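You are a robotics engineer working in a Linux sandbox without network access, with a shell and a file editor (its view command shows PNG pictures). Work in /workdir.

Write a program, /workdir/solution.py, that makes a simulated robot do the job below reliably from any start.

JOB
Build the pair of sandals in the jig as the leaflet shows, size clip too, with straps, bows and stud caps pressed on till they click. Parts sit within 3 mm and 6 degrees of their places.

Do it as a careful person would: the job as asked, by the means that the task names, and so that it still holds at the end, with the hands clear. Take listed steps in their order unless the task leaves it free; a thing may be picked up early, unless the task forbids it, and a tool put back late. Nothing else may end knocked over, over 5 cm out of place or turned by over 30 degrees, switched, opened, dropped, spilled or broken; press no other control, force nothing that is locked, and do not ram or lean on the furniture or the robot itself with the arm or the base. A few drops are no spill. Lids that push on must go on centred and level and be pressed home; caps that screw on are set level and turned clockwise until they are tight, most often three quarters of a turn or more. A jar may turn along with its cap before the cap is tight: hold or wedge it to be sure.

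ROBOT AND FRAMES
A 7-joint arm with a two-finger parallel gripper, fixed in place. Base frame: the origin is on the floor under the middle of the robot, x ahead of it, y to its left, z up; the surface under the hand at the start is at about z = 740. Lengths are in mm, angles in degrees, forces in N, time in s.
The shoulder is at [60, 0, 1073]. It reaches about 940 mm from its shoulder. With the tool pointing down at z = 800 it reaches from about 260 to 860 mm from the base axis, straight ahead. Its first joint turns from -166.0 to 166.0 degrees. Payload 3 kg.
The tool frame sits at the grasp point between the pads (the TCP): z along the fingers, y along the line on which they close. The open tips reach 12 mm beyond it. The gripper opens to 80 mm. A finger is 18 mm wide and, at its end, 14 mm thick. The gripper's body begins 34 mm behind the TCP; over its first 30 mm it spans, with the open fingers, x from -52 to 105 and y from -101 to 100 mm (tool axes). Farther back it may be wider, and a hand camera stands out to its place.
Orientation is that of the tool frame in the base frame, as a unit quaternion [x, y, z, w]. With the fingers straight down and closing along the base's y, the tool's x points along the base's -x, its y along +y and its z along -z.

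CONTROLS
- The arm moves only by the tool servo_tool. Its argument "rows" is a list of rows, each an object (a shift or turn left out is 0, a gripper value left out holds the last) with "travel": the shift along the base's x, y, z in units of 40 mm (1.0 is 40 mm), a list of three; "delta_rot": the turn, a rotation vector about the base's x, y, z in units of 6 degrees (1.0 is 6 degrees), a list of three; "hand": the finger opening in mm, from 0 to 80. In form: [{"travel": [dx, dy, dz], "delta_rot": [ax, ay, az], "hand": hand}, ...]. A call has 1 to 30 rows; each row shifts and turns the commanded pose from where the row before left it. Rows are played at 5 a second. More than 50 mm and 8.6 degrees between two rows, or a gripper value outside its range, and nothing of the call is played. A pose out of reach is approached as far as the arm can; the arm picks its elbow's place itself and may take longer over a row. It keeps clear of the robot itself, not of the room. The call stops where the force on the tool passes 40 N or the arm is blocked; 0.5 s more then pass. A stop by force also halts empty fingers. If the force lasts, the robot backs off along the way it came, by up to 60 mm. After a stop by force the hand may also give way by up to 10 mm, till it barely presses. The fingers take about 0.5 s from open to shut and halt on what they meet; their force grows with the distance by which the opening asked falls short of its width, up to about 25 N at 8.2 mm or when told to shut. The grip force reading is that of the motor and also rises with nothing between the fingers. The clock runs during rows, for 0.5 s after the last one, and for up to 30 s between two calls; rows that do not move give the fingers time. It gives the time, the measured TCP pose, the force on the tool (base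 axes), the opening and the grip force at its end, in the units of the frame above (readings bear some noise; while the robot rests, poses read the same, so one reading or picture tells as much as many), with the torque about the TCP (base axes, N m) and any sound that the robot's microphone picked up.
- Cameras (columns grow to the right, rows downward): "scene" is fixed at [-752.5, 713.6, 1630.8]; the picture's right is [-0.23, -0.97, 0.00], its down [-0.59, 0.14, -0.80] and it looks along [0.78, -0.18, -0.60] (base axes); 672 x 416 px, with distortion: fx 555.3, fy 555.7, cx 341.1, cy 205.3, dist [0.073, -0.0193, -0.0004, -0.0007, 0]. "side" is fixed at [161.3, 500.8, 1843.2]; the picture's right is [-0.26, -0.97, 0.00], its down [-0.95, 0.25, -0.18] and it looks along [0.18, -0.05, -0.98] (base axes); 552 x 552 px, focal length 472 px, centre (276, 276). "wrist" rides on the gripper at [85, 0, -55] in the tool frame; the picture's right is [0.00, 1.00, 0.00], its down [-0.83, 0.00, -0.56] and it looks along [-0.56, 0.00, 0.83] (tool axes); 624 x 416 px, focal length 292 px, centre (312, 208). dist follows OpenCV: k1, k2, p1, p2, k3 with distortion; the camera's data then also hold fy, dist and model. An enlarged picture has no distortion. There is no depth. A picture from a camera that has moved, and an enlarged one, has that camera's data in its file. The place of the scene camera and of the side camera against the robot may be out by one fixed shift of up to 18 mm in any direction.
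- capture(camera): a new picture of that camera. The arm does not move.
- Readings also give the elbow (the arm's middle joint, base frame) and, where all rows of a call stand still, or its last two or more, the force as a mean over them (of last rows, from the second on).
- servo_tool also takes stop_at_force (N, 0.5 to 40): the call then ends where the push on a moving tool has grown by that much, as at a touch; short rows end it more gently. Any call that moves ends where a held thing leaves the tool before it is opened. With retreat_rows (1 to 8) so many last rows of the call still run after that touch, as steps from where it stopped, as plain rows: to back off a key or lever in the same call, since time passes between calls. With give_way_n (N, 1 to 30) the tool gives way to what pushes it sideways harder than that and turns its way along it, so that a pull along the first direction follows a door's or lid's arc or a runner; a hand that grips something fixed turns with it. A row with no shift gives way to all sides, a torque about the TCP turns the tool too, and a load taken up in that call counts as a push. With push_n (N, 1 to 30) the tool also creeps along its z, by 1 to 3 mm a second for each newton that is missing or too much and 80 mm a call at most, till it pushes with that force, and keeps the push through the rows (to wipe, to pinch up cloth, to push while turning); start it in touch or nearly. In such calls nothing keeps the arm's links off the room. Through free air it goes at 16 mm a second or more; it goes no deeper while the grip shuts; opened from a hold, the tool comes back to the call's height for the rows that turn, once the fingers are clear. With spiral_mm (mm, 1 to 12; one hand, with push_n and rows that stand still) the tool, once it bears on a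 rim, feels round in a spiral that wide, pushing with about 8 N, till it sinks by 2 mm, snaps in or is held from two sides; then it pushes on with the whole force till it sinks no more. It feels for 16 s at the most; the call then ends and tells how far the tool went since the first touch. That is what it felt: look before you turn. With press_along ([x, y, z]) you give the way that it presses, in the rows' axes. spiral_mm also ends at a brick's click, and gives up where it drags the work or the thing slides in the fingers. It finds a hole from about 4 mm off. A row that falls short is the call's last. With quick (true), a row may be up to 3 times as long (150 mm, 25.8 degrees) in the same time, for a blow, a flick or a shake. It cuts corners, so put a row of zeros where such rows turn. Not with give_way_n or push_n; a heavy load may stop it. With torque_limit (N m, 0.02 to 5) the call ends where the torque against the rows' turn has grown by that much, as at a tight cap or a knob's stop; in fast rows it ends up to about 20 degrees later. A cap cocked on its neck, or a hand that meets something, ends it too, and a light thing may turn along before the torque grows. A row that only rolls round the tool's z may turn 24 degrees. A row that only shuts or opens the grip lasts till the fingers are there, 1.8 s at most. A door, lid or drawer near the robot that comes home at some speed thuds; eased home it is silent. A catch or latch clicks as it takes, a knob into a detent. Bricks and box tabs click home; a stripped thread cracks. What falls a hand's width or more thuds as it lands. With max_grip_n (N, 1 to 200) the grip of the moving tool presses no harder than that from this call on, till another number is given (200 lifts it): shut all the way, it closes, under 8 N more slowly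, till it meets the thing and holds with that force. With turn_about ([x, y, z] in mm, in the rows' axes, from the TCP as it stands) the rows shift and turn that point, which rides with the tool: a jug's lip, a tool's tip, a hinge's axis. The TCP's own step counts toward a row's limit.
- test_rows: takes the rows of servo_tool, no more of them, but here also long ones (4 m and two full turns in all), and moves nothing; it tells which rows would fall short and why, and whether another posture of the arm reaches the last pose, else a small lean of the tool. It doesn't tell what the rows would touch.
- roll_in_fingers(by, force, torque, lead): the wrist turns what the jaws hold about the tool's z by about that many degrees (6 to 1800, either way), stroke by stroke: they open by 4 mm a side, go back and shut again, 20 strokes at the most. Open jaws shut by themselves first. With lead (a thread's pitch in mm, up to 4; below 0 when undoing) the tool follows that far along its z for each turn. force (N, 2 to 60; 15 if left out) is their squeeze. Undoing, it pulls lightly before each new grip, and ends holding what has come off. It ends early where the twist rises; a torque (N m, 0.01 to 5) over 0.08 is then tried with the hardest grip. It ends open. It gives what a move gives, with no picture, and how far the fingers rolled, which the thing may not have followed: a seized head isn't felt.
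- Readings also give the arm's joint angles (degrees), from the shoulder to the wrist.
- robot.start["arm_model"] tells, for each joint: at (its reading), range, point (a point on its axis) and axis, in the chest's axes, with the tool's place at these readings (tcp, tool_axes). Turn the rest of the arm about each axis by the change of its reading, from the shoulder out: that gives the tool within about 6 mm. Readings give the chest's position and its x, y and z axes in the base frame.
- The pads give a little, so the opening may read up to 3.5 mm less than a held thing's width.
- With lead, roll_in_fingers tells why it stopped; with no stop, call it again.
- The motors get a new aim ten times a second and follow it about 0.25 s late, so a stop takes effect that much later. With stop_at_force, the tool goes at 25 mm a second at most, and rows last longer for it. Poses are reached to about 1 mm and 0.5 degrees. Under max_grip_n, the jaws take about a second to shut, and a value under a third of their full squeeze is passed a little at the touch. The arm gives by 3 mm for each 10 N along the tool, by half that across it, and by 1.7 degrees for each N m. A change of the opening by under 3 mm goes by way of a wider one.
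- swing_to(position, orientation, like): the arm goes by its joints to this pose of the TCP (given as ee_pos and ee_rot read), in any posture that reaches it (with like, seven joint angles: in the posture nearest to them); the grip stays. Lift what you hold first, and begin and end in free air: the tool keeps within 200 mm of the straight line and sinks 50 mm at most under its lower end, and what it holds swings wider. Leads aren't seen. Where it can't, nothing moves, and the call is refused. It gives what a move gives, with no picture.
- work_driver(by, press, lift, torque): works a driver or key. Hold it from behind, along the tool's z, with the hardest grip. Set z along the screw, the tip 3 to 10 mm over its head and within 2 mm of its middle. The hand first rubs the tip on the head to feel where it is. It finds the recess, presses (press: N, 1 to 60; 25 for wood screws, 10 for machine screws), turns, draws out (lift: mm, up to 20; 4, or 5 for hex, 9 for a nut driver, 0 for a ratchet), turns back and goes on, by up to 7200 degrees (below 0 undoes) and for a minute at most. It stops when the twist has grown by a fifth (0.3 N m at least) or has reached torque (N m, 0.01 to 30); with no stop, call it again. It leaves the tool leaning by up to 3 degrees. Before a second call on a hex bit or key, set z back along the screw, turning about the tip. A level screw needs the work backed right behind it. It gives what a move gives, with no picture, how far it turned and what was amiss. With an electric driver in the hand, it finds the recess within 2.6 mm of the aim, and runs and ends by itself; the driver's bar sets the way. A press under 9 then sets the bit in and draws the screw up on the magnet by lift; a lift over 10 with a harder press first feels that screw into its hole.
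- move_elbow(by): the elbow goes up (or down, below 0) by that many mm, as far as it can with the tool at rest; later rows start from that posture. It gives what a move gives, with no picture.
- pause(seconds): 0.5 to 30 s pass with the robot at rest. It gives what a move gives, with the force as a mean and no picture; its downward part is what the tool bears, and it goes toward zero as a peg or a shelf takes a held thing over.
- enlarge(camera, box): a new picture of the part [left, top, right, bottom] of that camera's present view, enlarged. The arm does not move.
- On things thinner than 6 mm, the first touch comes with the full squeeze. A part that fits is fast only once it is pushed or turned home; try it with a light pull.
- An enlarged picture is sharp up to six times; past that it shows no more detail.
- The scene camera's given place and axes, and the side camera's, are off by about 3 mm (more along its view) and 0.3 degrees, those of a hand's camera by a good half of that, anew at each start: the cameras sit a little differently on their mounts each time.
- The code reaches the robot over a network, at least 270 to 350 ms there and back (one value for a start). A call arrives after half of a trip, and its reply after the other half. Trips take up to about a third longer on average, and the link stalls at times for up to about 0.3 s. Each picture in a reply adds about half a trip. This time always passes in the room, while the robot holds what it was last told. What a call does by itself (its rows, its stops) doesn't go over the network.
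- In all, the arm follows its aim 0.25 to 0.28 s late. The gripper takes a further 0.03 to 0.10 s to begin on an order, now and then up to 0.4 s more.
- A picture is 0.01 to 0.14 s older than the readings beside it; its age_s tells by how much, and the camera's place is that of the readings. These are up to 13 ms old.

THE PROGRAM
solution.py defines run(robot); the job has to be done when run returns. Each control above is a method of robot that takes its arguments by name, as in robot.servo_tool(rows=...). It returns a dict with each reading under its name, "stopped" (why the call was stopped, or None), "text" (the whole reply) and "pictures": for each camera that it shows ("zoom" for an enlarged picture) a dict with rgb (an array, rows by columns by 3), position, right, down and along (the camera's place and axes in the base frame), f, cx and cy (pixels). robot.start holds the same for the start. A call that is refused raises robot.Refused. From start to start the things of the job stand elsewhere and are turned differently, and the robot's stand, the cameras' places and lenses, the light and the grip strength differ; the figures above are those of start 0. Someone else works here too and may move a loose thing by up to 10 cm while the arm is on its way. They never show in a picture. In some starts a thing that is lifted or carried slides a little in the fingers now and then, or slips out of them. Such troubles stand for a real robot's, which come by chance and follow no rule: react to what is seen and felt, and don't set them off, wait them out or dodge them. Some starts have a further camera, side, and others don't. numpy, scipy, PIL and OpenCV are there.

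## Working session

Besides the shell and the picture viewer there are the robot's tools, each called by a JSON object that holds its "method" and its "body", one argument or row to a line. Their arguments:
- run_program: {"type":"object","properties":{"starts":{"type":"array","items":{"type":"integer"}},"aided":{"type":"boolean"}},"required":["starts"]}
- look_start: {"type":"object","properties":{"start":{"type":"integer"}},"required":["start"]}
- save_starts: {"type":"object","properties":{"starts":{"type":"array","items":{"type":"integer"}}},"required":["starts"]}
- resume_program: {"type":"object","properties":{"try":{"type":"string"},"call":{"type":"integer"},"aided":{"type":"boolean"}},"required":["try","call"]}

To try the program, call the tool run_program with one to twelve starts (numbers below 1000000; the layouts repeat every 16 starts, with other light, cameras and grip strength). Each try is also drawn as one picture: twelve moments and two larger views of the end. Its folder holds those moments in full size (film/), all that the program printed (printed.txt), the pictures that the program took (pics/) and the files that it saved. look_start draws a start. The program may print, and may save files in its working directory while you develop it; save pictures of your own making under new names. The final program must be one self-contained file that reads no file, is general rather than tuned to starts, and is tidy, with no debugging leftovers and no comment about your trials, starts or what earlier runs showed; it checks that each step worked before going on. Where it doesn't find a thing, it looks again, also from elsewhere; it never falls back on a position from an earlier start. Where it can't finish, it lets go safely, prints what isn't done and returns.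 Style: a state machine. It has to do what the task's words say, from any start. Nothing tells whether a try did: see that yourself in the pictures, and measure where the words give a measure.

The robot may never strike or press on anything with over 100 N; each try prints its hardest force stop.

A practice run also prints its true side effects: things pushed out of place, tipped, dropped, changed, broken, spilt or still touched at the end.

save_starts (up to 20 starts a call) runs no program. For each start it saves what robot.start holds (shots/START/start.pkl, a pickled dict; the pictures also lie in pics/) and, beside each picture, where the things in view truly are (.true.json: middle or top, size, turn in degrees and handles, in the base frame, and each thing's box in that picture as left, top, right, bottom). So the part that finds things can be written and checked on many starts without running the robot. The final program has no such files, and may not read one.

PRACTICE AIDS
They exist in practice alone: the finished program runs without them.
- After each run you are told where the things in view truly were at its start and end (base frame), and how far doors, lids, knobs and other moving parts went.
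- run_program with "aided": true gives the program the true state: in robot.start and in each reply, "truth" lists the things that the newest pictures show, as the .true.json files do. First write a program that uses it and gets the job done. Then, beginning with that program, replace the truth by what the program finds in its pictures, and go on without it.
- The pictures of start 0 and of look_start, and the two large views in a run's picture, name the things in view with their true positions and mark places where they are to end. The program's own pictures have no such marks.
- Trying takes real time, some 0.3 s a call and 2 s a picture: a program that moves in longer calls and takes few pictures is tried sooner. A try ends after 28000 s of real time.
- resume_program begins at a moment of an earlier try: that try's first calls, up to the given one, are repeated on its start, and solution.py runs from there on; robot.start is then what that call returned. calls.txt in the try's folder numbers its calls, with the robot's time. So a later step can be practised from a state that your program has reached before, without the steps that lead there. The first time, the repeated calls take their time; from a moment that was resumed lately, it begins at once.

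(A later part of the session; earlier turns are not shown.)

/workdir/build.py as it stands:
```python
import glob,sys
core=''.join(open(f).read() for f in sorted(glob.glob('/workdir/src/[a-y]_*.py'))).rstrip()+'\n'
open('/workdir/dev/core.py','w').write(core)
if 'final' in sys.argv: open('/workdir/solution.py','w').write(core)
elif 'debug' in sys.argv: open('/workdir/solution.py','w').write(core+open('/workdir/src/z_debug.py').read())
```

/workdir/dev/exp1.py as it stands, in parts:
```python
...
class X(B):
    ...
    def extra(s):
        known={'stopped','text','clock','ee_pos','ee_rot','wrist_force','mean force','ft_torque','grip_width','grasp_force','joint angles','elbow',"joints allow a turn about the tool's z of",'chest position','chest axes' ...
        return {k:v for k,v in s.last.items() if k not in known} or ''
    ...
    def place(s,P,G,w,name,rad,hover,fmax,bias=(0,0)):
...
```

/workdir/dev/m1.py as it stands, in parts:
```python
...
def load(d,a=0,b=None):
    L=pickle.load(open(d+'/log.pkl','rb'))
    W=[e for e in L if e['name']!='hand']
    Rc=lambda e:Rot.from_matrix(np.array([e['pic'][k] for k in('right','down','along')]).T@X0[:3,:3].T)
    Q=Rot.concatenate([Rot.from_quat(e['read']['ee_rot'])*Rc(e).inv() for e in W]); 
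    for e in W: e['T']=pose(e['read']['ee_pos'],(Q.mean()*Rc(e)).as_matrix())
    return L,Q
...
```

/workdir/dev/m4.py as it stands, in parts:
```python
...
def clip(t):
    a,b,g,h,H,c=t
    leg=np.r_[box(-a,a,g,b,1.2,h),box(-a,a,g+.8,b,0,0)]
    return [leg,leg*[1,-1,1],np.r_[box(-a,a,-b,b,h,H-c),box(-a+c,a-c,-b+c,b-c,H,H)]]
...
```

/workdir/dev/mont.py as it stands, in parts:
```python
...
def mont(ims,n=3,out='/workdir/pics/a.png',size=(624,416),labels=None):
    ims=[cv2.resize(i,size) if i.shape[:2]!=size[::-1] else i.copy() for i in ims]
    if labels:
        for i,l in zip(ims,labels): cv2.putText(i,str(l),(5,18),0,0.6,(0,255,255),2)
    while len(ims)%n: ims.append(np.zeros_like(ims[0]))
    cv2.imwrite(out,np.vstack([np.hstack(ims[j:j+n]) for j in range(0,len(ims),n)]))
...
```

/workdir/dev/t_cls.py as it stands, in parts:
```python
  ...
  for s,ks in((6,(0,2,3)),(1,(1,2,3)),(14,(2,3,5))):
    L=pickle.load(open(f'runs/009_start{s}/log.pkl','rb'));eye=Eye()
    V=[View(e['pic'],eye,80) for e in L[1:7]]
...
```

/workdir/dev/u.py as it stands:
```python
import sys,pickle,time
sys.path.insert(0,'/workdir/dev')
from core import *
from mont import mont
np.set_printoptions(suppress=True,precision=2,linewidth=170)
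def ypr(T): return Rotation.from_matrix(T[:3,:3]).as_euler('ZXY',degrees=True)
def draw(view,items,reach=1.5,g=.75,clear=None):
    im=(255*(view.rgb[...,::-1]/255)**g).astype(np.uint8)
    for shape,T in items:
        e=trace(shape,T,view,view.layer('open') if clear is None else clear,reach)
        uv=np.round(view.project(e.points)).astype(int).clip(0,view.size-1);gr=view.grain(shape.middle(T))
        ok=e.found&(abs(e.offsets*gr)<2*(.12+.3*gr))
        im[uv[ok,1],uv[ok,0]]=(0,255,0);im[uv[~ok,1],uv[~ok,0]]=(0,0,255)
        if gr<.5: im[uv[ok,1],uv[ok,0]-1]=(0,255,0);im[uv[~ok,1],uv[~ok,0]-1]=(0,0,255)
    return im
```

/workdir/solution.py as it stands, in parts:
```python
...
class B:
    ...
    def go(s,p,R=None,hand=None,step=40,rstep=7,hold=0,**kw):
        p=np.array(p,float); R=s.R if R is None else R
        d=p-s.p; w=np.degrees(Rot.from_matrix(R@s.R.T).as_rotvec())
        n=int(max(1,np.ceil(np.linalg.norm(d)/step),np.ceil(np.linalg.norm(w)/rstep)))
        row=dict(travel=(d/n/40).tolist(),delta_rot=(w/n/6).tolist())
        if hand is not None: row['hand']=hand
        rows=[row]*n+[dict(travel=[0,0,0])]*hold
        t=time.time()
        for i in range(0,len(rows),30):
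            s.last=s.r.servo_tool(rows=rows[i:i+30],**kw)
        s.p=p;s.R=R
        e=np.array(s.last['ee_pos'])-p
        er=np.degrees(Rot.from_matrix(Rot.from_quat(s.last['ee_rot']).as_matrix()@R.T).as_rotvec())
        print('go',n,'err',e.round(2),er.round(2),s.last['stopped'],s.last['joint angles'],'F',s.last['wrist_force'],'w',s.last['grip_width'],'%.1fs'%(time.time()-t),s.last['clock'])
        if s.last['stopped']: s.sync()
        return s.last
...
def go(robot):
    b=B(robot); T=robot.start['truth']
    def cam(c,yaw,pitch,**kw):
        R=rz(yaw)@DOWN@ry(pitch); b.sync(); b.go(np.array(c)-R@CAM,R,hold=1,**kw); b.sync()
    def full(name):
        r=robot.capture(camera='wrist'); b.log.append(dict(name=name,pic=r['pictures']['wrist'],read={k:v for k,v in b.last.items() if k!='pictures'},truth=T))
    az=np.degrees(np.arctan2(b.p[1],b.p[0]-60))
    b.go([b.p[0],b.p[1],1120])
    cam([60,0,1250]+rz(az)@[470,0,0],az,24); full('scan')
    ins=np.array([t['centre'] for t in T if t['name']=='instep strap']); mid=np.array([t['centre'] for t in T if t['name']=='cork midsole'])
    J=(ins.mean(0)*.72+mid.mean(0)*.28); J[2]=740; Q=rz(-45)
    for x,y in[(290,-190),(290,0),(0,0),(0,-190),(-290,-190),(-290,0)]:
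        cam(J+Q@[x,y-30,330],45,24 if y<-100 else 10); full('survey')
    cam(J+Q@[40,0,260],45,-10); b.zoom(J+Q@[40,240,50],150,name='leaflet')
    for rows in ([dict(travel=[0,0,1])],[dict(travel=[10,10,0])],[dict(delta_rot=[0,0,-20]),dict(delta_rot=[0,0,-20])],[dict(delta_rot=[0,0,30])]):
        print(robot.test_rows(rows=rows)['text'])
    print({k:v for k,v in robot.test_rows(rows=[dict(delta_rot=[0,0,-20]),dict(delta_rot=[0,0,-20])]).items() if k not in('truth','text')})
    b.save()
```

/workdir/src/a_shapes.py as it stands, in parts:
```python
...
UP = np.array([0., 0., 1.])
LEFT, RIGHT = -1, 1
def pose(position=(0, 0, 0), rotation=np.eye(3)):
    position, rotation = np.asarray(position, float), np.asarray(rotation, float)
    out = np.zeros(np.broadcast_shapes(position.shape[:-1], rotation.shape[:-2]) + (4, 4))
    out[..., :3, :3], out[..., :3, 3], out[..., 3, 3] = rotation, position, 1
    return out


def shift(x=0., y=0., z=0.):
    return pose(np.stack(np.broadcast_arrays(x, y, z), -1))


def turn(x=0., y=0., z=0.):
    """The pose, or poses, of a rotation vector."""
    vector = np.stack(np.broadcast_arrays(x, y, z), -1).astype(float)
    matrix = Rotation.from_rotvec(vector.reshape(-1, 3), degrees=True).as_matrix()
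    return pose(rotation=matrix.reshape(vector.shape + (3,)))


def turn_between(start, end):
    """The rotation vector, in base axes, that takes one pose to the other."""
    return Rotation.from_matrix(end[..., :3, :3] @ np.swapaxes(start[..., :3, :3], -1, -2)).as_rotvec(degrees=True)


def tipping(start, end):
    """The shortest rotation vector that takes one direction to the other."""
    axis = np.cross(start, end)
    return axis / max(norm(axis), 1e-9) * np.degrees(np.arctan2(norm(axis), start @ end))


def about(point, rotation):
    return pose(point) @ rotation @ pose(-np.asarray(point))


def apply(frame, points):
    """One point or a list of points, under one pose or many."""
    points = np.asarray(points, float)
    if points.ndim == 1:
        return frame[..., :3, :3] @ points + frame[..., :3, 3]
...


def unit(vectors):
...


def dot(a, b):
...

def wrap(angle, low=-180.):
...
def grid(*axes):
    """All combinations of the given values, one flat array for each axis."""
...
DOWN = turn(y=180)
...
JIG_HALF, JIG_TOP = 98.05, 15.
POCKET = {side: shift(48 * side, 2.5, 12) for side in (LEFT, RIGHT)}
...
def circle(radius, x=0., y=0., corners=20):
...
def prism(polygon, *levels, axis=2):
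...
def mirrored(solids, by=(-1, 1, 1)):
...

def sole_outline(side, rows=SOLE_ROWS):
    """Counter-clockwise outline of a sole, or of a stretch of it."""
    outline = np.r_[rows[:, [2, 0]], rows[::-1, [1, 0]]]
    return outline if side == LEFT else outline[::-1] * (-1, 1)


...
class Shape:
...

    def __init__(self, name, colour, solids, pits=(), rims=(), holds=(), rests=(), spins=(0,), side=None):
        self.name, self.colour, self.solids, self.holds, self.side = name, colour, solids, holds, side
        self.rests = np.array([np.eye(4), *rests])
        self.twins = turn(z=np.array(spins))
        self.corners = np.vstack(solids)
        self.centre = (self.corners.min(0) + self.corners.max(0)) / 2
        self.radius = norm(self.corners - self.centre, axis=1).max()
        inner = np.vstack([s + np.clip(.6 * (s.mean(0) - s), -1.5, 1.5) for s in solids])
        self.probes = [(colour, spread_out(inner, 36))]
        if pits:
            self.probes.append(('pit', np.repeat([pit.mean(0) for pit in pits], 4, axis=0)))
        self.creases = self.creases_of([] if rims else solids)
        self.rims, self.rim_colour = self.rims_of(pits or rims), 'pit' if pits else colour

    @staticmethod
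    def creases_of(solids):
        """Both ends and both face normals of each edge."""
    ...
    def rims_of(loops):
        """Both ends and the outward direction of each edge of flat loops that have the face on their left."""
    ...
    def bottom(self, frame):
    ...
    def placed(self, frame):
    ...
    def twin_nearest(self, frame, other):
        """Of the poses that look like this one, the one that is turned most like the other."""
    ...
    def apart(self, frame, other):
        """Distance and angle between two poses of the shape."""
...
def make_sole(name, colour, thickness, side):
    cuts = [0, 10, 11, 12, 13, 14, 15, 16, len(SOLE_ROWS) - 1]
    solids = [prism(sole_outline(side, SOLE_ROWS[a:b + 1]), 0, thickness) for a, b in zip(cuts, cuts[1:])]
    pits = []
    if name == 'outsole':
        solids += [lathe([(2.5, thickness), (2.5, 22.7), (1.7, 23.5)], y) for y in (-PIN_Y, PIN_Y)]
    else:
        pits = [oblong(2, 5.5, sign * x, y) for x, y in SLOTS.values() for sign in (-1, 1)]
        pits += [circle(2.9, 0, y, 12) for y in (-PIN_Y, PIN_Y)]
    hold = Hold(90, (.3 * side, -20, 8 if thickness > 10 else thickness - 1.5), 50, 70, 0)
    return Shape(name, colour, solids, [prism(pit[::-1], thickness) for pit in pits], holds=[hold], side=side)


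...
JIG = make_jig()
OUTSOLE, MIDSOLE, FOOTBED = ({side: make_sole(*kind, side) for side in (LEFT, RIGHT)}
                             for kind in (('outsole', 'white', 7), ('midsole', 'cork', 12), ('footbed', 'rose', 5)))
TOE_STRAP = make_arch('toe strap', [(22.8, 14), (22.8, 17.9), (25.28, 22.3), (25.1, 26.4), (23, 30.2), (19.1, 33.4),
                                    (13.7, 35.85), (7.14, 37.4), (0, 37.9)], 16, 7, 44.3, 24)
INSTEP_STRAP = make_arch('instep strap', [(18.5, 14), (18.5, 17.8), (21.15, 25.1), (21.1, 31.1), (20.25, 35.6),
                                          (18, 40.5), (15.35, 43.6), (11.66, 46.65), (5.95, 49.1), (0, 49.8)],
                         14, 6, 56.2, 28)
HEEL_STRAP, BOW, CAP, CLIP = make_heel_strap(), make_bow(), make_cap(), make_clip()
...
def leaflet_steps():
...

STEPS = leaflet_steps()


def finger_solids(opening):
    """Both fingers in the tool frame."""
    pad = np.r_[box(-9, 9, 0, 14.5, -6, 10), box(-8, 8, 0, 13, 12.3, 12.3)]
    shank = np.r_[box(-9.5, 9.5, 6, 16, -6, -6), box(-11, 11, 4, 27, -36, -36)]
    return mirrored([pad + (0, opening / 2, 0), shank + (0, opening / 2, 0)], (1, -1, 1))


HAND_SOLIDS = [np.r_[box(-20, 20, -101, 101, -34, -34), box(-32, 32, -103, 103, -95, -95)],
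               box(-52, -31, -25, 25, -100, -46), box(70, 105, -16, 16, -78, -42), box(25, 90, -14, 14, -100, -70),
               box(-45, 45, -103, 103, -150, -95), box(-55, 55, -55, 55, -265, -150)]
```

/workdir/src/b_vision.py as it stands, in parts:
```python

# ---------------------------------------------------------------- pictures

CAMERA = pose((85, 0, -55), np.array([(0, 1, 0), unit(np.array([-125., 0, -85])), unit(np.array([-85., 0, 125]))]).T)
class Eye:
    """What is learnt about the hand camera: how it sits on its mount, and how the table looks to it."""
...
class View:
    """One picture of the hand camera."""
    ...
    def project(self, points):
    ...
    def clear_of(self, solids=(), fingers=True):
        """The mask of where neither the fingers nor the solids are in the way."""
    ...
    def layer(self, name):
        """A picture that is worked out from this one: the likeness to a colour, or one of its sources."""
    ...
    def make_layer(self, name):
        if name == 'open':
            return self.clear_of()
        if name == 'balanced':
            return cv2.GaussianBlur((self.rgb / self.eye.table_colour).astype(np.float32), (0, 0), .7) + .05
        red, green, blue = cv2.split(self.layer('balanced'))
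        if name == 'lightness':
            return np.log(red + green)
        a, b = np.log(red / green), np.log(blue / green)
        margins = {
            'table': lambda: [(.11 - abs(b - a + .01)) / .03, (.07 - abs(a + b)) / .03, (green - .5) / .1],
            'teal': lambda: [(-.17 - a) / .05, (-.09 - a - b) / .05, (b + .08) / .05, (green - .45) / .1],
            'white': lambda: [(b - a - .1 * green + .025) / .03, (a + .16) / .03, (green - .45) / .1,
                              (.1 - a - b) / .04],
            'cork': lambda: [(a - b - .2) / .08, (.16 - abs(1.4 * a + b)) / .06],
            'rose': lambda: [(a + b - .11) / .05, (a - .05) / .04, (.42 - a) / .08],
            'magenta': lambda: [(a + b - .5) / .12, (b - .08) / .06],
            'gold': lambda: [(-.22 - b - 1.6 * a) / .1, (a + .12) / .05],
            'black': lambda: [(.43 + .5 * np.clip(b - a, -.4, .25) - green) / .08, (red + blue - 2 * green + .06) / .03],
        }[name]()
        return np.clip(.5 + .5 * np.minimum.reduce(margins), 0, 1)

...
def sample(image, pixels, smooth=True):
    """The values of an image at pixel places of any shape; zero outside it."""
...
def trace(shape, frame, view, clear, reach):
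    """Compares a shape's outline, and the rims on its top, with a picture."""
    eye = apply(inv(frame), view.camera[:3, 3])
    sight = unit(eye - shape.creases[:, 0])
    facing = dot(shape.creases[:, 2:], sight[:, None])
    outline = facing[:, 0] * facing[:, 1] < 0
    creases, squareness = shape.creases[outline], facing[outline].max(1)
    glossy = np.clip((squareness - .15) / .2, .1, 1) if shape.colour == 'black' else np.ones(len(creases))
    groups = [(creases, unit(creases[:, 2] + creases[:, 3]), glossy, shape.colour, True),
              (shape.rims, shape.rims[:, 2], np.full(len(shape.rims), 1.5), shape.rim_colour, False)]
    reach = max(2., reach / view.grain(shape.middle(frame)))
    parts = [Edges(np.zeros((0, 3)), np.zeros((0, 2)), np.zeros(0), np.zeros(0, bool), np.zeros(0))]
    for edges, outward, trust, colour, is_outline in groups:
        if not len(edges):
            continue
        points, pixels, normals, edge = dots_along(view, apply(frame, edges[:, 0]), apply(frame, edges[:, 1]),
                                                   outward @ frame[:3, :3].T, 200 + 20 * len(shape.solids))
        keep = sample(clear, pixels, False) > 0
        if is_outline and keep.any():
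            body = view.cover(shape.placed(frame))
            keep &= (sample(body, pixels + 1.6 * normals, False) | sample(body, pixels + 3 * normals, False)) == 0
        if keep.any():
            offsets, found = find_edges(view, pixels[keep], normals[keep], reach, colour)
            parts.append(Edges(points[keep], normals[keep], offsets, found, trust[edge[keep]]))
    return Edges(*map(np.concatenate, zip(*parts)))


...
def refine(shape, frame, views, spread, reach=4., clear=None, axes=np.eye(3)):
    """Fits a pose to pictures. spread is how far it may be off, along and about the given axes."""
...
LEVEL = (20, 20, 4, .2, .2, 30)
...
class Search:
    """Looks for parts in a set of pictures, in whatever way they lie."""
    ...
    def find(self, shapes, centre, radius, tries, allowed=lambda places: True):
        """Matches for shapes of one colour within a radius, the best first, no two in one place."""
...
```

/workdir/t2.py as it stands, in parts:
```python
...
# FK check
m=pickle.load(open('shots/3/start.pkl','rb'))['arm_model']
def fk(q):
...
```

View /workdir/pics/b.png

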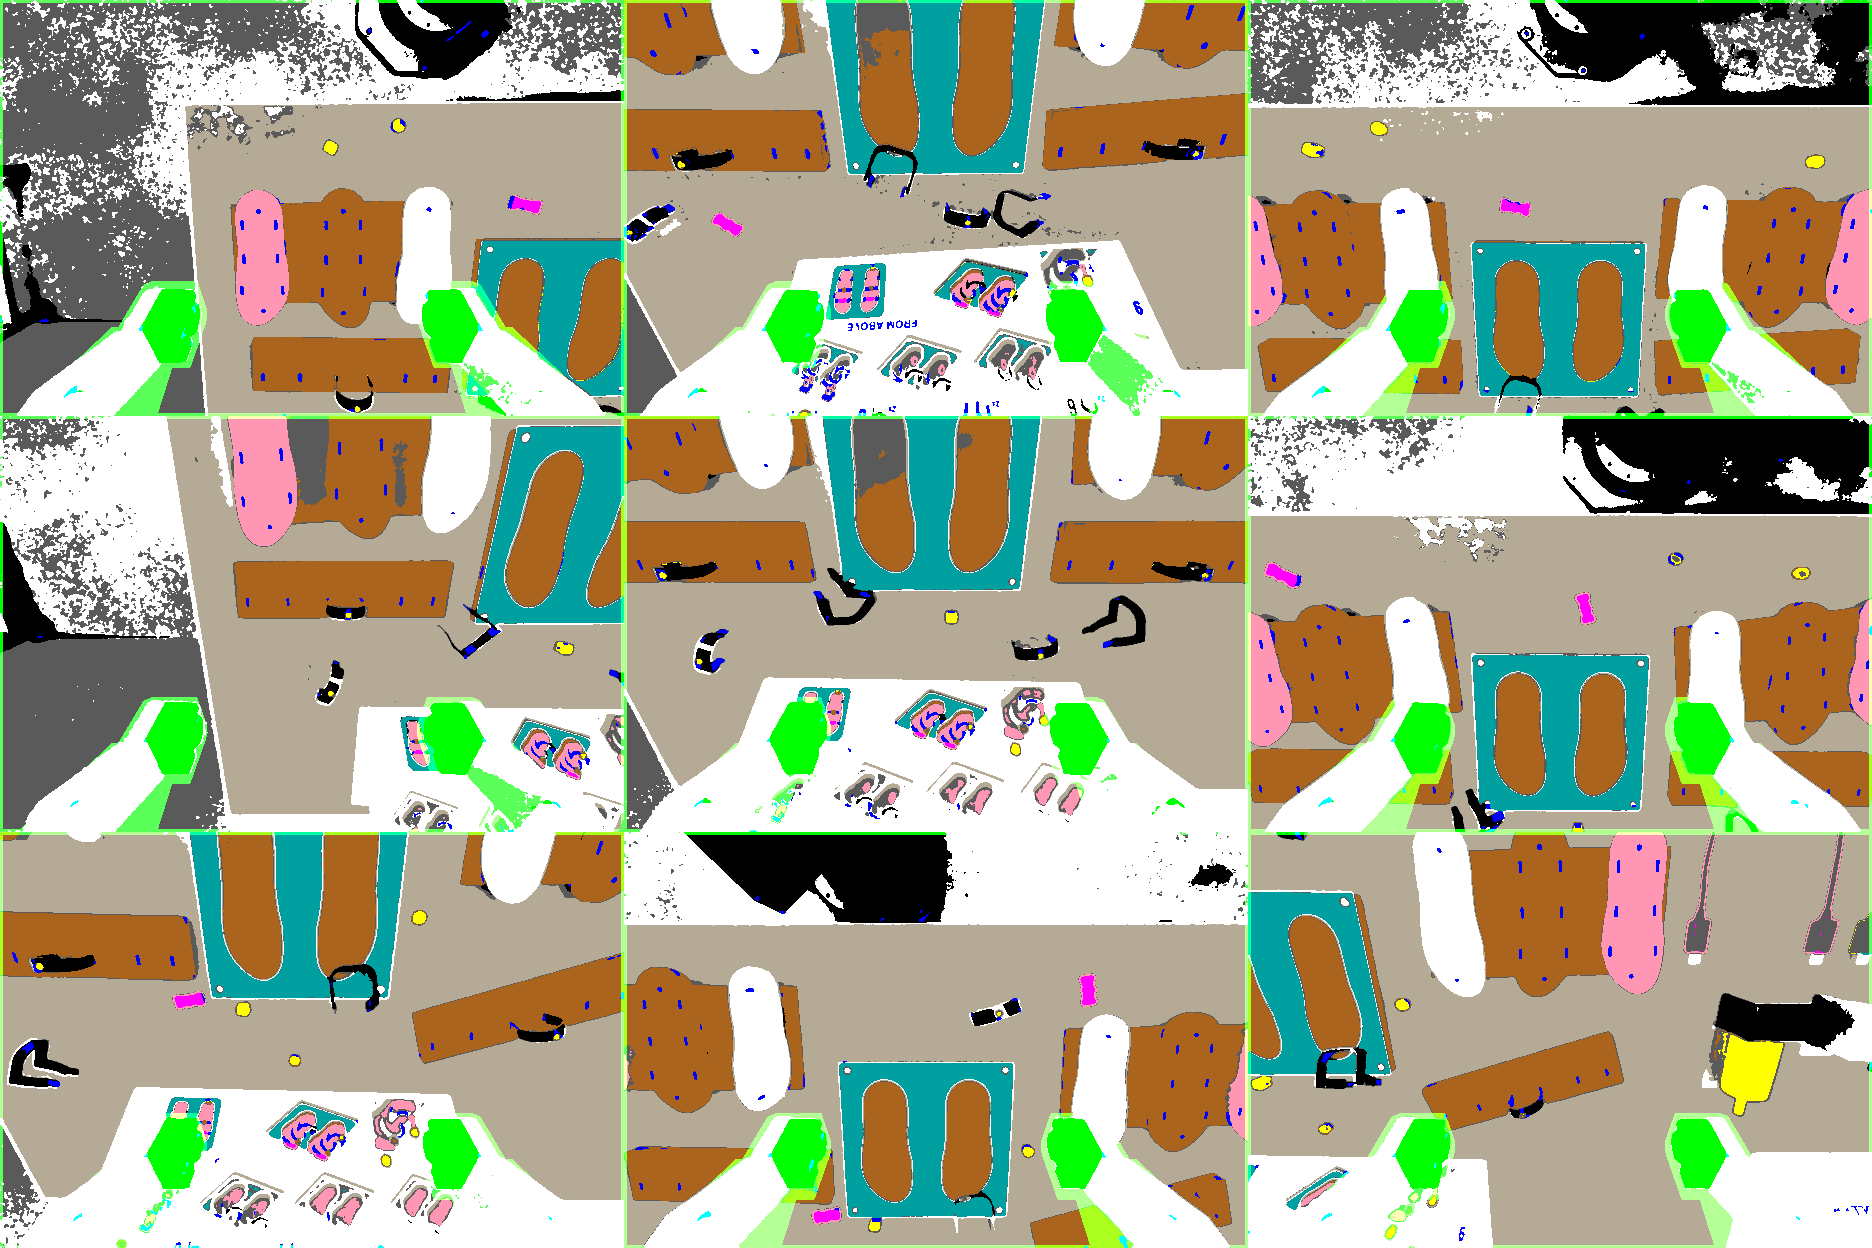

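```bash
cd /workdir && python3 - <<'E'
import re
def sub(f,a,b):
    s=open(f).read();assert s.count(a)==1,(f,a,s.count(a));open(f,'w').write(s.replace(a,b))
open('dev/ed.py','w').write('''def sub(f,a,b):
    import glob
    f=glob.glob('/workdir/src/'+f+'_*.py')[0]
    s=open(f).read();assert s.count(a)==1,(f,a,s.count(a));open(f,'w').write(s.replace(a,b))
def between(f,a,b,new):
    import glob
    f=glob.glob('/workdir/src/'+f+'_*.py')[0]
    s=open(f).read();assert s.count(a)==1,(f,a,s.count(a));i=s.index(a);j=s.index(b,i+len(a)) if b else len(s);open(f,'w').write(s[:i]+new+s[j:])
''')
B='src/b_vision.py'
sub(B,"""[(.43 + .5 * np.clip(b - a, -.4, .25) - green) / .08, (red + blue - 2 * green + .06) / .03],""",
"""[(.43 + .5 * np.clip(b - a, -.4, .1) + 2 * np.clip(b - a - .1, 0, .2) - green) / .08,
                              (red + blue - 2 * green + .06) / .03],""")
sub(B,"""    outline = facing[:, 0] * facing[:, 1] < 0
""","""    outline = facing[:, 0] * facing[:, 1] < 0
    if len(shape.brinks):
        outline &= shape.creases[:, :2, 2].min(1) > 0
    brinks = shape.brinks[dot(shape.brinks[:, 2], unit(eye - shape.brinks[:, 0])) > .1]
""")
sub(B,"""shape.rim_colour, False)]""","""shape.rim_colour, False),
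              (brinks, brinks[:, 2], np.full(len(brinks), .4), 'pit', False)]""")
A='src/a_shapes.py'
sub(A,"pits=(), rims=(), holds","pits=(), rims=(), brinks=(), holds")
sub(A,"""'pit' if pits else colour
""","""'pit' if pits else colour
        self.brinks = self.rims_of(brinks)
        self.skin = skin(solids, max(3., self.radius / 12))
""")
sub(A,"""for pit in pits], holds=[hold], side=side)""","""for pit in pits],
                 brinks=[prism(sole_outline(side), thickness)], holds=[hold], side=side)""")
sub(A,'''def sole_outline(''','''def skin(solids, spacing):
    """Points all over the surface of the solids, their corners among them."""
    points = [np.vstack(solids)]
    for solid in solids:
        for a, b, c in solid[ConvexHull(solid).simplices]:
            s, t = grid(*(np.linspace(0, 1, int(2 * norm(end - a) / spacing) + 2) for end in (b, c)))
            points.append((a + np.outer(s, b - a) + np.outer(t, c - a))[s + t <= 1])
    points = np.vstack(points)
    return points[np.unique(np.round(points / spacing), axis=0, return_index=True)[1]]


def sole_outline(''')
sub(A,"""STEPS = leaflet_steps()
""","""STEPS = leaflet_steps()
FAMILIES = [list(OUTSOLE.values()), list(MIDSOLE.values()), list(FOOTBED.values()),
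            [TOE_STRAP, INSTEP_STRAP, HEEL_STRAP], [BOW], [CAP, CLIP]]


def family_of(shape):
    \"\"\"The shapes that this one may be mistaken for.\"\"\"
    return next(family for family in FAMILIES if shape in family)
""")
E
cat > src/c_plan.py <<'E'

# ---------------------------------------------------------------- the bench

@dataclass(eq=False)
class Part:
    shape: Shape
    frame: np.ndarray
    sure: bool = False
    failures: int = 0

    @property
    def middle(self):
        return self.shape.middle(self.frame)

    @property
    def solids(self):
        return self.shape.placed(self.frame)


def solids_of(parts):
    return [solid for part in parts for solid in part.solids]


def widen(image, cells):
    return cv2.dilate(image, cv2.getStructuringElement(cv2.MORPH_ELLIPSE, (2 * cells + 1,) * 2))


class Bench:
    """A plan of the table round the jig: where it is bare, and how high its fixtures stand."""

    CELL = 2.
    CORNER = np.array([-700., -400.])
    CELLS = (475, 700)
    RACK_TOP, PEG_TOP, UNKNOWN_TOP = 20., 45., 110.
    PEG = (-84., -34., 0.)
    LEAFLET_HALF, LEAFLET_DEPTH, LEAFLET_TOP, LEAFLET_SLOPE = 211., 260., 275., 2.2

    def __init__(self, jig):
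        self.jig, self.table = jig, jig[2, 3]
        self.to_jig = inv(jig)
        row, column = np.indices(self.CELLS, np.float32)
        self.x, self.y = column * self.CELL + self.CORNER[0], row * self.CELL + self.CORNER[1]
        self.fixed = np.where(self.y > 170, self.LEAFLET_TOP, self.UNKNOWN_TOP).astype(np.float32)
        self.bare, self.usable = np.zeros((2,) + self.CELLS, np.uint8)
        self.leaflet, self.pegs = None, []

    def cells(self, points):
        return (apply(self.to_jig, points)[..., :2] - self.CORNER) / self.CELL

    def may_hold(self, points):
        return sample(self.usable, self.cells(points), False) > 0

    def stamp(self, heights, solids):
        for solid in solids:
            corners = self.cells(solid)
            low = np.maximum(corners.min(0).astype(int) - 1, 0)
            patch = heights[low[1]:max(int(corners[:, 1].max()) + 2, 0), low[0]:max(int(corners[:, 0].max()) + 2, 0)]
            if patch.size:
                top = np.zeros_like(patch)
                cv2.fillConvexPoly(top, cv2.convexHull(np.round((corners - low) * 16).astype(np.int32)),
                                   float(apply(self.to_jig, solid)[:, 2].max()), shift=4)
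                np.maximum(patch, top, out=patch)
        return heights

    def footprint(self, solids, cells=0):
        return widen(self.stamp(np.zeros(self.CELLS, np.float32), solids), cells) > 0

    def shown(self, views, colour, z=0., where=...):
        """How many pictures show the colour at each cell, at a height, and how many show the cell at all."""
        x, y = self.x[where], self.y[where]
        places = apply(self.jig, np.stack([x, y, np.full_like(x, z)], -1))
        shown, seen = np.zeros((2,) + x.shape, np.float32)
        for view in views:
            pixels = view.project(places)
            clear = sample(view.layer('open'), pixels, False)
            shown += clear * (sample(view.layer(colour), pixels, False) > .5)
            seen += clear
        return shown, seen

    def chart_table(self, views):
        """Finds the table's extent and the leaflet on it."""
        shown, seen = self.shown(views, 'table')
        self.bare = cv2.morphologyEx((shown > 0).astype(np.uint8), cv2.MORPH_OPEN, np.ones((3, 3), np.uint8))
        broad = cv2.morphologyEx((shown > .6 * seen).astype(np.uint8), cv2.MORPH_OPEN, np.ones((11, 11), np.uint8))
        top = np.zeros_like(self.bare)
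        if broad.any():
            cv2.fillConvexPoly(top, cv2.convexHull(cv2.findNonZero(broad)), 1)
        paper = (self.shown(views, 'white', 4)[0] - shown) / np.maximum(seen, 1) * widen(top, 4)
        self.leaflet = self.leaflet_heights(paper)
        self.usable = widen(top, 2) & (True if self.leaflet is None else self.leaflet == 0)

    def leaflet_heights(self, paper):
        """The leaning leaflet, from the long edge along which paper meets the table; None if it isn't seen."""
        def local(x, y, angle):
            c, s = np.cos(np.radians(angle)), np.sin(np.radians(angle))
            return c * x + s * y, c * y - s * x

        x, y = np.meshgrid(np.arange(-130, 131) * self.CELL, np.arange(-60, 61) * self.CELL)
        best = (.45, None, None)
        for angle in np.arange(-24, 24.1, 1.5):
            along, behind = local(x, y, angle)
            sheet = (abs(along) < self.LEAFLET_HALF) & (behind > 0)
            pattern = (abs(along) < self.LEAFLET_HALF + 30) * (abs(behind) < 14) * np.where(sheet, 1., -1.)
            score = cv2.filter2D(paper, -1, pattern / abs(pattern).sum(), borderType=cv2.BORDER_CONSTANT)
            score *= (self.y > JIG_HALF) & (self.y < 330)
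            if score.max() > best[0]:
                best = (score.max(), score.argmax(), angle)
        _, cell, angle = best
        if cell is None:
            return None
        along, behind = local(self.x - self.x.flat[cell], self.y - self.y.flat[cell], angle)
        inside = (abs(along) < self.LEAFLET_HALF + 2) & (behind < self.LEAFLET_DEPTH)
        return (inside * np.clip((behind + 4) * self.LEAFLET_SLOPE, 0, self.LEAFLET_TOP)).astype(np.float32)

    def chart_fixtures(self, views, parts):
        """Gives a height to all that is neither bare table nor a part."""
        for part in parts:
            lift = part.frame[2, 3] - self.table
            if part.shape is INSTEP_STRAP and part.frame[2, 2] > .95 and lift < 12:
                self.pegs.append(apply(INSTEP_STRAP.twin_nearest(part.frame, self.jig), self.PEG))
        soles = [part for part in parts if part.shape.side]
        racked = [part for part in soles if part.frame[2, 3] > self.table + 16 and not self.on_jig(part)]
        shown, seen = self.shown(views, 'cork', 12)
        wood = cv2.morphologyEx((shown > .7 * seen).astype(np.uint8), cv2.MORPH_CLOSE, np.ones((13, 13), np.uint8))
        wood = cv2.morphologyEx(wood, cv2.MORPH_OPEN, np.ones((3, 3), np.uint8)) > 0
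        wood &= ~self.footprint(solids_of(soles), 3)
        wood |= self.footprint(solids_of(racked), 3)
        wood &= ~self.footprint(JIG.placed(self.jig), 2)
        heights = self.stamp(wood * np.float32(self.RACK_TOP), JIG.placed(self.jig))
        self.stamp(heights, [prism(circle(8, *peg[:2]), self.table + self.PEG_TOP) for peg in self.pegs])
        if self.leaflet is not None:
            heights = np.maximum(heights, self.leaflet)
        unknown = (self.usable > 0) & (self.bare == 0) & (widen(heights, 4) == 0) & ~self.footprint(solids_of(parts), 4)
        unknown &= cv2.erode(self.usable, np.ones((9, 9), np.uint8)) > 0
        unknown = cv2.morphologyEx(unknown.astype(np.uint8), cv2.MORPH_OPEN, np.ones((3, 3), np.uint8)) > 0
        for z in np.arange(5, (self.LEAFLET_TOP if self.leaflet is None else self.UNKNOWN_TOP) + 10, 10):
            heights[unknown] = z
            unknown[unknown] = self.shown(views, 'table', z, unknown)[0] == 0
        self.fixed = heights

    def on_jig(self, part):
        return (abs(apply(self.to_jig @ part.frame, part.shape.corners)[:, :2]).max(1) < JIG_HALF - 4).any()


BODY_SKIN = skin(HAND_SOLIDS, 13)
HAND_CORNERS = np.vstack(HAND_SOLIDS)
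FINGER_SKIN = skin(finger_solids(0)[:2], 4.5)


class Terrain:
    """The heights of the fixtures and of some parts, and how the hand stands to them."""

    TIP_GAP, BODY_GAP = .6, 4.

    def __init__(self, bench, parts):
        self.bench = bench
        self.exact = bench.stamp(bench.fixed.copy(), solids_of(parts))
        self.tight, self.roomy, self.wide = (widen(self.exact, cells) for cells in (1, 4, 10))

    def depth(self, heights, frames, points):
        """How deep the deepest of the points lies under the surface, for each frame."""
        depths = [np.zeros(0)]
        for first in range(0, len(frames), 200):
            local = apply(self.bench.to_jig @ frames[first:first + 200], points)
            cells = (local[..., :2] - Bench.CORNER) / Bench.CELL
            depths.append((sample(heights, cells, False) - local[..., 2]).max(1))
        return np.concatenate(depths)

    @staticmethod
    def fingers(*openings):
        return np.vstack(mirrored([FINGER_SKIN + (0, opening / 2, 0) for opening in openings], (1, -1, 1)))

    def lift_to_grip(self, tools, hold):
        """How far each tool pose must rise for the fingers to work freely, and for them to have room to spare."""
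        fingers = self.fingers(hold.width + 7, hold.opening)
        body = self.depth(self.roomy, tools, BODY_SKIN) + self.BODY_GAP
        return (np.maximum(self.depth(self.tight, tools, fingers) + self.TIP_GAP, body),
                np.maximum(self.depth(self.roomy, tools, fingers) + self.TIP_GAP, body + 6))

    def lift_to_pass(self, tools, load=None):
        """How far each tool pose must rise to pass well over everything."""
        points = [BODY_SKIN, self.fingers(10, 45, 80)] + ([] if load is None else [load])
        return self.depth(np.maximum(self.wide, 38), tools, np.vstack(points)) + 18

    def hides(self, point, eyes):
        """Whether something stands between a point and each eye."""
        rays = point + unit(eyes - point)[:, None] * np.arange(8, 160, 4.)[:, None]
        return (sample(self.exact, self.bench.cells(rays), False) > rays[..., 2] - self.bench.table).any(1)

    def free_spots(self, radius, shoulder):
        """Places on the bare table, in easy reach, with room round them."""
        bench = self.bench
        room = cv2.distanceTransform(bench.usable & (self.exact == 0), cv2.DIST_L2, 5) * Bench.CELL
        base = apply(bench.to_jig, shoulder)
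        reach = np.hypot(bench.x - base[0], bench.y - base[1])
        merit = np.minimum(room, radius + 35) - .2 * np.maximum(abs(reach - 560) - 70, 0) - .02 * abs(bench.x)
        merit[(room < min(radius, 38) + 6) | (abs(bench.x) > 430)] = -np.inf
        spots = []
        while len(spots) < 6 and np.isfinite(merit.max()):
            x, y = bench.x.flat[merit.argmax()], bench.y.flat[merit.argmax()]
            spots.append(apply(bench.jig, (x, y, 0)))
            merit[np.hypot(bench.x - x, bench.y - y) < 90] = -np.inf
        return spots


# ---------------------------------------------------------------- reach and grips

class Arm:
    """Which tool poses the arm takes with ease, elbow up and wrist not flipped."""

    UPPER, FORE, WRIST_OFFSET, HAND = 326.6, 392.8, 88., 207.

    def __init__(self, start):
        model = start['arm_model']
        self.shoulder = np.array(start['chest position']) + np.array(model['point'][0]) @ np.array(start['chest axes'])
        self.roll_range = np.array(model['range'][6])

    def bearing(self, point):
        offset = point - self.shoulder
        return np.degrees(np.arctan2(offset[..., 1], offset[..., 0]))

    def strain(self, tools):
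        """A cost for each pose; infinite where it is out of reach."""
        axis = tools[..., :3, 2]
        flange = tools[..., :3, 3] - self.HAND * axis - self.shoulder
        forearm = unit(flange * (1, 1, 0))
        for _ in range(4):
            offset = unit(forearm - dot(forearm, axis)[..., None] * axis)
            wrist = flange - self.WRIST_OFFSET * offset
            span, outward = norm(wrist, axis=-1), unit(wrist * (1, 1, 0))
            bend = np.arccos(np.clip((self.FORE ** 2 + span ** 2 - self.UPPER ** 2) / (2 * self.FORE * span), -1, 1))
            slope = (np.arcsin(wrist[..., 2] / span) - bend - np.radians(12.1))[..., None]
            forearm = outward * np.cos(slope) + UP * np.sin(slope)
        flex = np.degrees(np.arccos(np.clip(dot(forearm, axis), -1, 1)))
        twist = np.degrees(np.arccos(np.clip(dot(unit(np.cross(forearm, axis)), np.cross(UP, outward)), -1, 1)))
        back = -tools[..., :3, 0]
        roll = np.degrees(np.arctan2(dot(np.cross(offset, back), axis), dot(offset, back)))
        spare = np.ptp(self.roll_range) / 2 - abs(wrap(roll - self.roll_range.mean()))
        possible = ((span < 716) & (norm(wrist[..., :2], axis=-1) > 180) & (norm(tools[..., :2, 3], axis=-1) > 280)
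                    & (flex > 10) & (flex < 165) & (twist < 100) & (spare > 12))
        cost = ((np.maximum(span - 680, 0) / 14) ** 2 + (twist / 60) ** 2 + (np.maximum(25 - flex, 0) / 8) ** 2
                + (np.maximum(40 - spare, 0) / 14) ** 2 + abs(roll) / 120)
        return np.where(possible, cost, np.inf)

    def sweep(self, start, end):
        """Poses from one to the other, round the shoulder, rolling the way that the wrist allows."""
        ends = []
        for frame in (start, end):
            bearing = self.bearing(frame[:3, 3])
            local = turn(z=-bearing) @ frame
            lean = tipping(-UP, local[:3, 2])
            level = turn(*-lean) @ local
            spin = wrap(np.degrees(np.arctan2(-level[1, 0], -level[0, 0])), -180 - self.roll_range.mean())
            ends.append([bearing, norm((frame[:3, 3] - self.shoulder)[:2]), frame[2, 3], lean[0], lean[1], spin])
        change = np.subtract(ends[1], ends[0])
        change[0] = wrap(change[0])
        length = norm([np.radians(change[0]) * max(ends[0][1], ends[1][1]), change[1], change[2]])
        angle = abs(change[0] + change[5]) + norm(change[3:5])
        share = np.linspace(0, 1, int(max(length / 36, angle / 7)) + 2)
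        bearing, radius, z, lean_x, lean_y, spin = (ends[0] + np.outer(share, change)).T
        return (shift(*self.shoulder[:2]) @ turn(z=bearing) @ shift(radius, 0, z) @ turn(lean_x, lean_y)
                @ turn(z=spin) @ DOWN)


def way_out(tools):
    """The direction nearest to straight up in which the fingers can leave what lies between them."""
    closing = tools[..., :3, 1]
    return unit(UP - closing * closing[..., 2:])


def lean_cost(tools):
    lean = np.degrees(np.arccos(np.clip(-tools[..., 2, 2], -1, 1)))
    return np.where((lean < 72) & (abs(tools[..., 2, 1]) < .7), (lean / 25) ** 2, np.inf)


Grip = namedtuple('Grip', 'cost hold tool grasp')
Grip.__doc__ = 'A way to pick a part: the tool pose in the base frame, and in the frame of the part.'


class Planner:
    """Chooses how to grip a part so that it can be seated, at once or after laying it down."""

    DETOUR = 14.

    def __init__(self, arm, terrain, shape, seat, accept):
        self.arm, self.terrain, self.shape, self.seat, self.accept = arm, terrain, shape, seat, accept
        self.numbers, flip, pitch = grid(range(len(shape.holds)), (0, 180), np.arange(-180, 180, 5))
        points, spins = (np.array([getattr(hold, key) for hold in shape.holds]) for key in ('point', 'spin'))
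        self.grasps = (pose(points[self.numbers]) @ turn(z=spins[self.numbers] + flip) @ DOWN @ turn(y=pitch)
                       @ shift(z=-4))
        costs, _, grasps = self.fit(seat, self.grasps, self.numbers)
        able = np.isfinite(costs)
        self.seating = costs[able], grasps[able], self.numbers[able]

    def fit(self, frame, grasps, numbers):
        """Backs each grasp off till the hand is free of its surroundings; gives costs, tool poses and grasps."""
        twins = (frame @ self.shape.twins)[:, None]
        tools = twins @ grasps
        costs = self.arm.strain(tools) + lean_cost(tools)
        for number, hold in enumerate(self.shape.holds):
            chosen = np.isfinite(costs) & (numbers == number)
            some = tools[chosen]
            lift, comfort = (np.maximum(need, 0) for need in self.terrain.lift_to_grip(some, hold))
            way = way_out(some)
            tools[chosen] = pose(way * (lift / way[:, 2])[:, None]) @ some
            costs[chosen] += np.where(lift < 14, .02 * lift ** 2 + .5 * np.minimum(comfort - lift, 6), np.inf)
        best = costs.argmin(0), np.arange(len(grasps))
        return costs[best], tools[best], (inv(twins) @ tools)[best]

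    def firmness(self, grasp, hold):
        """The cost of a grasp in itself: off the middle of the pads, or with the part in the hand's way."""
        x, _, z = apply(inv(grasp), hold.point)
        points = apply(inv(grasp), self.shape.skin)
        across, aside, ahead = abs(points[:, 0]), abs(points[:, 1]), points[:, 2]
        in_way = (across < 10) & (ahead < 12.5) & (aside > hold.width / 2 + 1.5) | (across < 55) & (ahead < -31)
        if z > 11.2 or abs(x) > 7.5 or in_way.any():
            return np.inf
        return hold.cost + .1 * (x ** 2 + (z - 4) ** 2)

    def grips(self, frame, extra, grasps, numbers):
        costs, tools, grasps = self.fit(frame, grasps, numbers)
        grips = [Grip(cost + self.firmness(grasp, self.shape.holds[number]), self.shape.holds[number], tool, grasp)
                 for cost, tool, grasp, number in zip(costs + extra, tools, grasps, numbers) if np.isfinite(cost)]
        return sorted((grip for grip in grips if np.isfinite(grip.cost)), key=lambda grip: grip.cost)

    def direct_grips(self, frame):
        return self.grips(frame, *self.seating)

    def seated_tool(self, grasp, hold, slack=0.):
        """The easiest tool pose that has the part in its seat, or None."""
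        tools = self.seat @ self.shape.twins @ grasp
        lift, comfort = self.terrain.lift_to_grip(tools, hold)
        costs = self.arm.strain(tools) + lean_cost(tools) + .5 * np.clip(comfort, 0, 6)
        costs[lift > slack] = np.inf
        return next((tools[k] for k in np.argsort(costs)[:4] if np.isfinite(costs[k]) and self.accept(tools[k])), None)

    def stops(self):
        """All the ways in which the part could lie on a free piece of table, and their tilts."""
        shape, bench = self.shape, self.terrain.bench
        frames = (turn(z=np.arange(0, 360, 20))[:, None] @ shape.rests).reshape(-1, 4, 4)
        frames = pose(-np.c_[shape.middle(frames)[:, :2], shape.bottom(frames)]) @ frames
        spots = np.reshape(self.terrain.free_spots(shape.radius, self.arm.shoulder), (-1, 3))
        frames = (pose(spots)[:, None] @ frames).reshape(-1, 4, 4)
        frames = frames[(self.terrain.depth(self.terrain.roomy, frames, shape.skin) < 1)
                        & bench.may_hold(apply(frames, shape.probes[0][1])).all(1)]
        return frames, np.degrees(np.arccos(np.clip(frames[:, 2, 2], -1, 1)))

    def lay_down(self, grips, tilt_now=np.inf):
        """The cheapest grip and tool pose to lay the part where it can be picked for its seat, or more upright."""
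        shape = self.shape
        stops, tilts = self.stops()
        if not len(stops) or not grips:
            return np.inf, None, None
        twins = shape.twins[::max(1, len(shape.twins) // 4)]
        errors = (0, -14, 14, -28, 28) if shape in (BOW, CAP, CLIP, HEEL_STRAP) else (0,)
        options = []
        for number, grip in enumerate(grips):
            for error in errors:
                tools = stops[:, None] @ twins @ grip.grasp @ turn(y=error)
                stop, _ = np.nonzero(tools[..., 2, 2] < -.3)
                tools = tools[tools[..., 2, 2] < -.3]
                tools = shift(z=shape.bottom(stops[stop]) - shape.bottom(tools @ inv(grip.grasp))) @ tools
                costs = grip.cost + self.arm.strain(tools) + lean_cost(tools) + (error / 7) ** 2 + tilts[stop] / 3
                good = np.isfinite(costs) & (apply(tools, HAND_CORNERS)[..., 2].min(1) > self.terrain.bench.table + 2)
                options += zip(costs[good], stop[good], [number] * good.sum(), tools[good])
        best, onward = (np.inf, None, None), {}
        for cost, stop, number, tool in sorted(options, key=lambda option: option[0])[:3000]:
            if cost + 4 >= best[0] or len(onward) >= 40:
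                break
            lift = self.terrain.lift_to_grip(tool[None], grips[number].hold)[0][0]
            if lift > 3:
                continue
            if stop not in onward:
                following = self.direct_grips(stops[stop])
                onward[stop] = following[0].cost if following else 60 if tilts[stop] < tilt_now - 30 else np.inf
            if cost + onward[stop] < best[0] - 1 and self.accept(tool) and self.accept(grips[number].tool):
                best = cost + onward[stop], grips[number], shift(z=max(lift - Terrain.TIP_GAP, 0)) @ tool
        return best

    def choose(self, frame, to_seat):
        """The grip for a part that lies so, and whether it goes to its seat in that grip."""
        direct = self.direct_grips(frame)[:8] if to_seat else []
        direct = next((grip for grip in direct if self.accept(grip.tool)
                       and self.seated_tool(grip.grasp, grip.hold, .5) is not None), None)
        if direct and direct.cost < self.DETOUR + 8:
            return direct, True
        grips = self.grips(frame, 0, self.grasps, self.numbers)
        tilt = np.degrees(np.arccos(np.clip(frame[2, 2], -1, 1))) if to_seat else np.inf
        cost, grip, _ = self.lay_down(grips[::len(grips) // 50 + 1], tilt)
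        return (direct, True) if direct and direct.cost < cost + self.DETOUR else (grip, False)

E
cat > src/d_hand.py <<'E'

# ---------------------------------------------------------------- the hand

class Trouble(Exception):
    """A move did not go as it should."""


class Slipped(Trouble):
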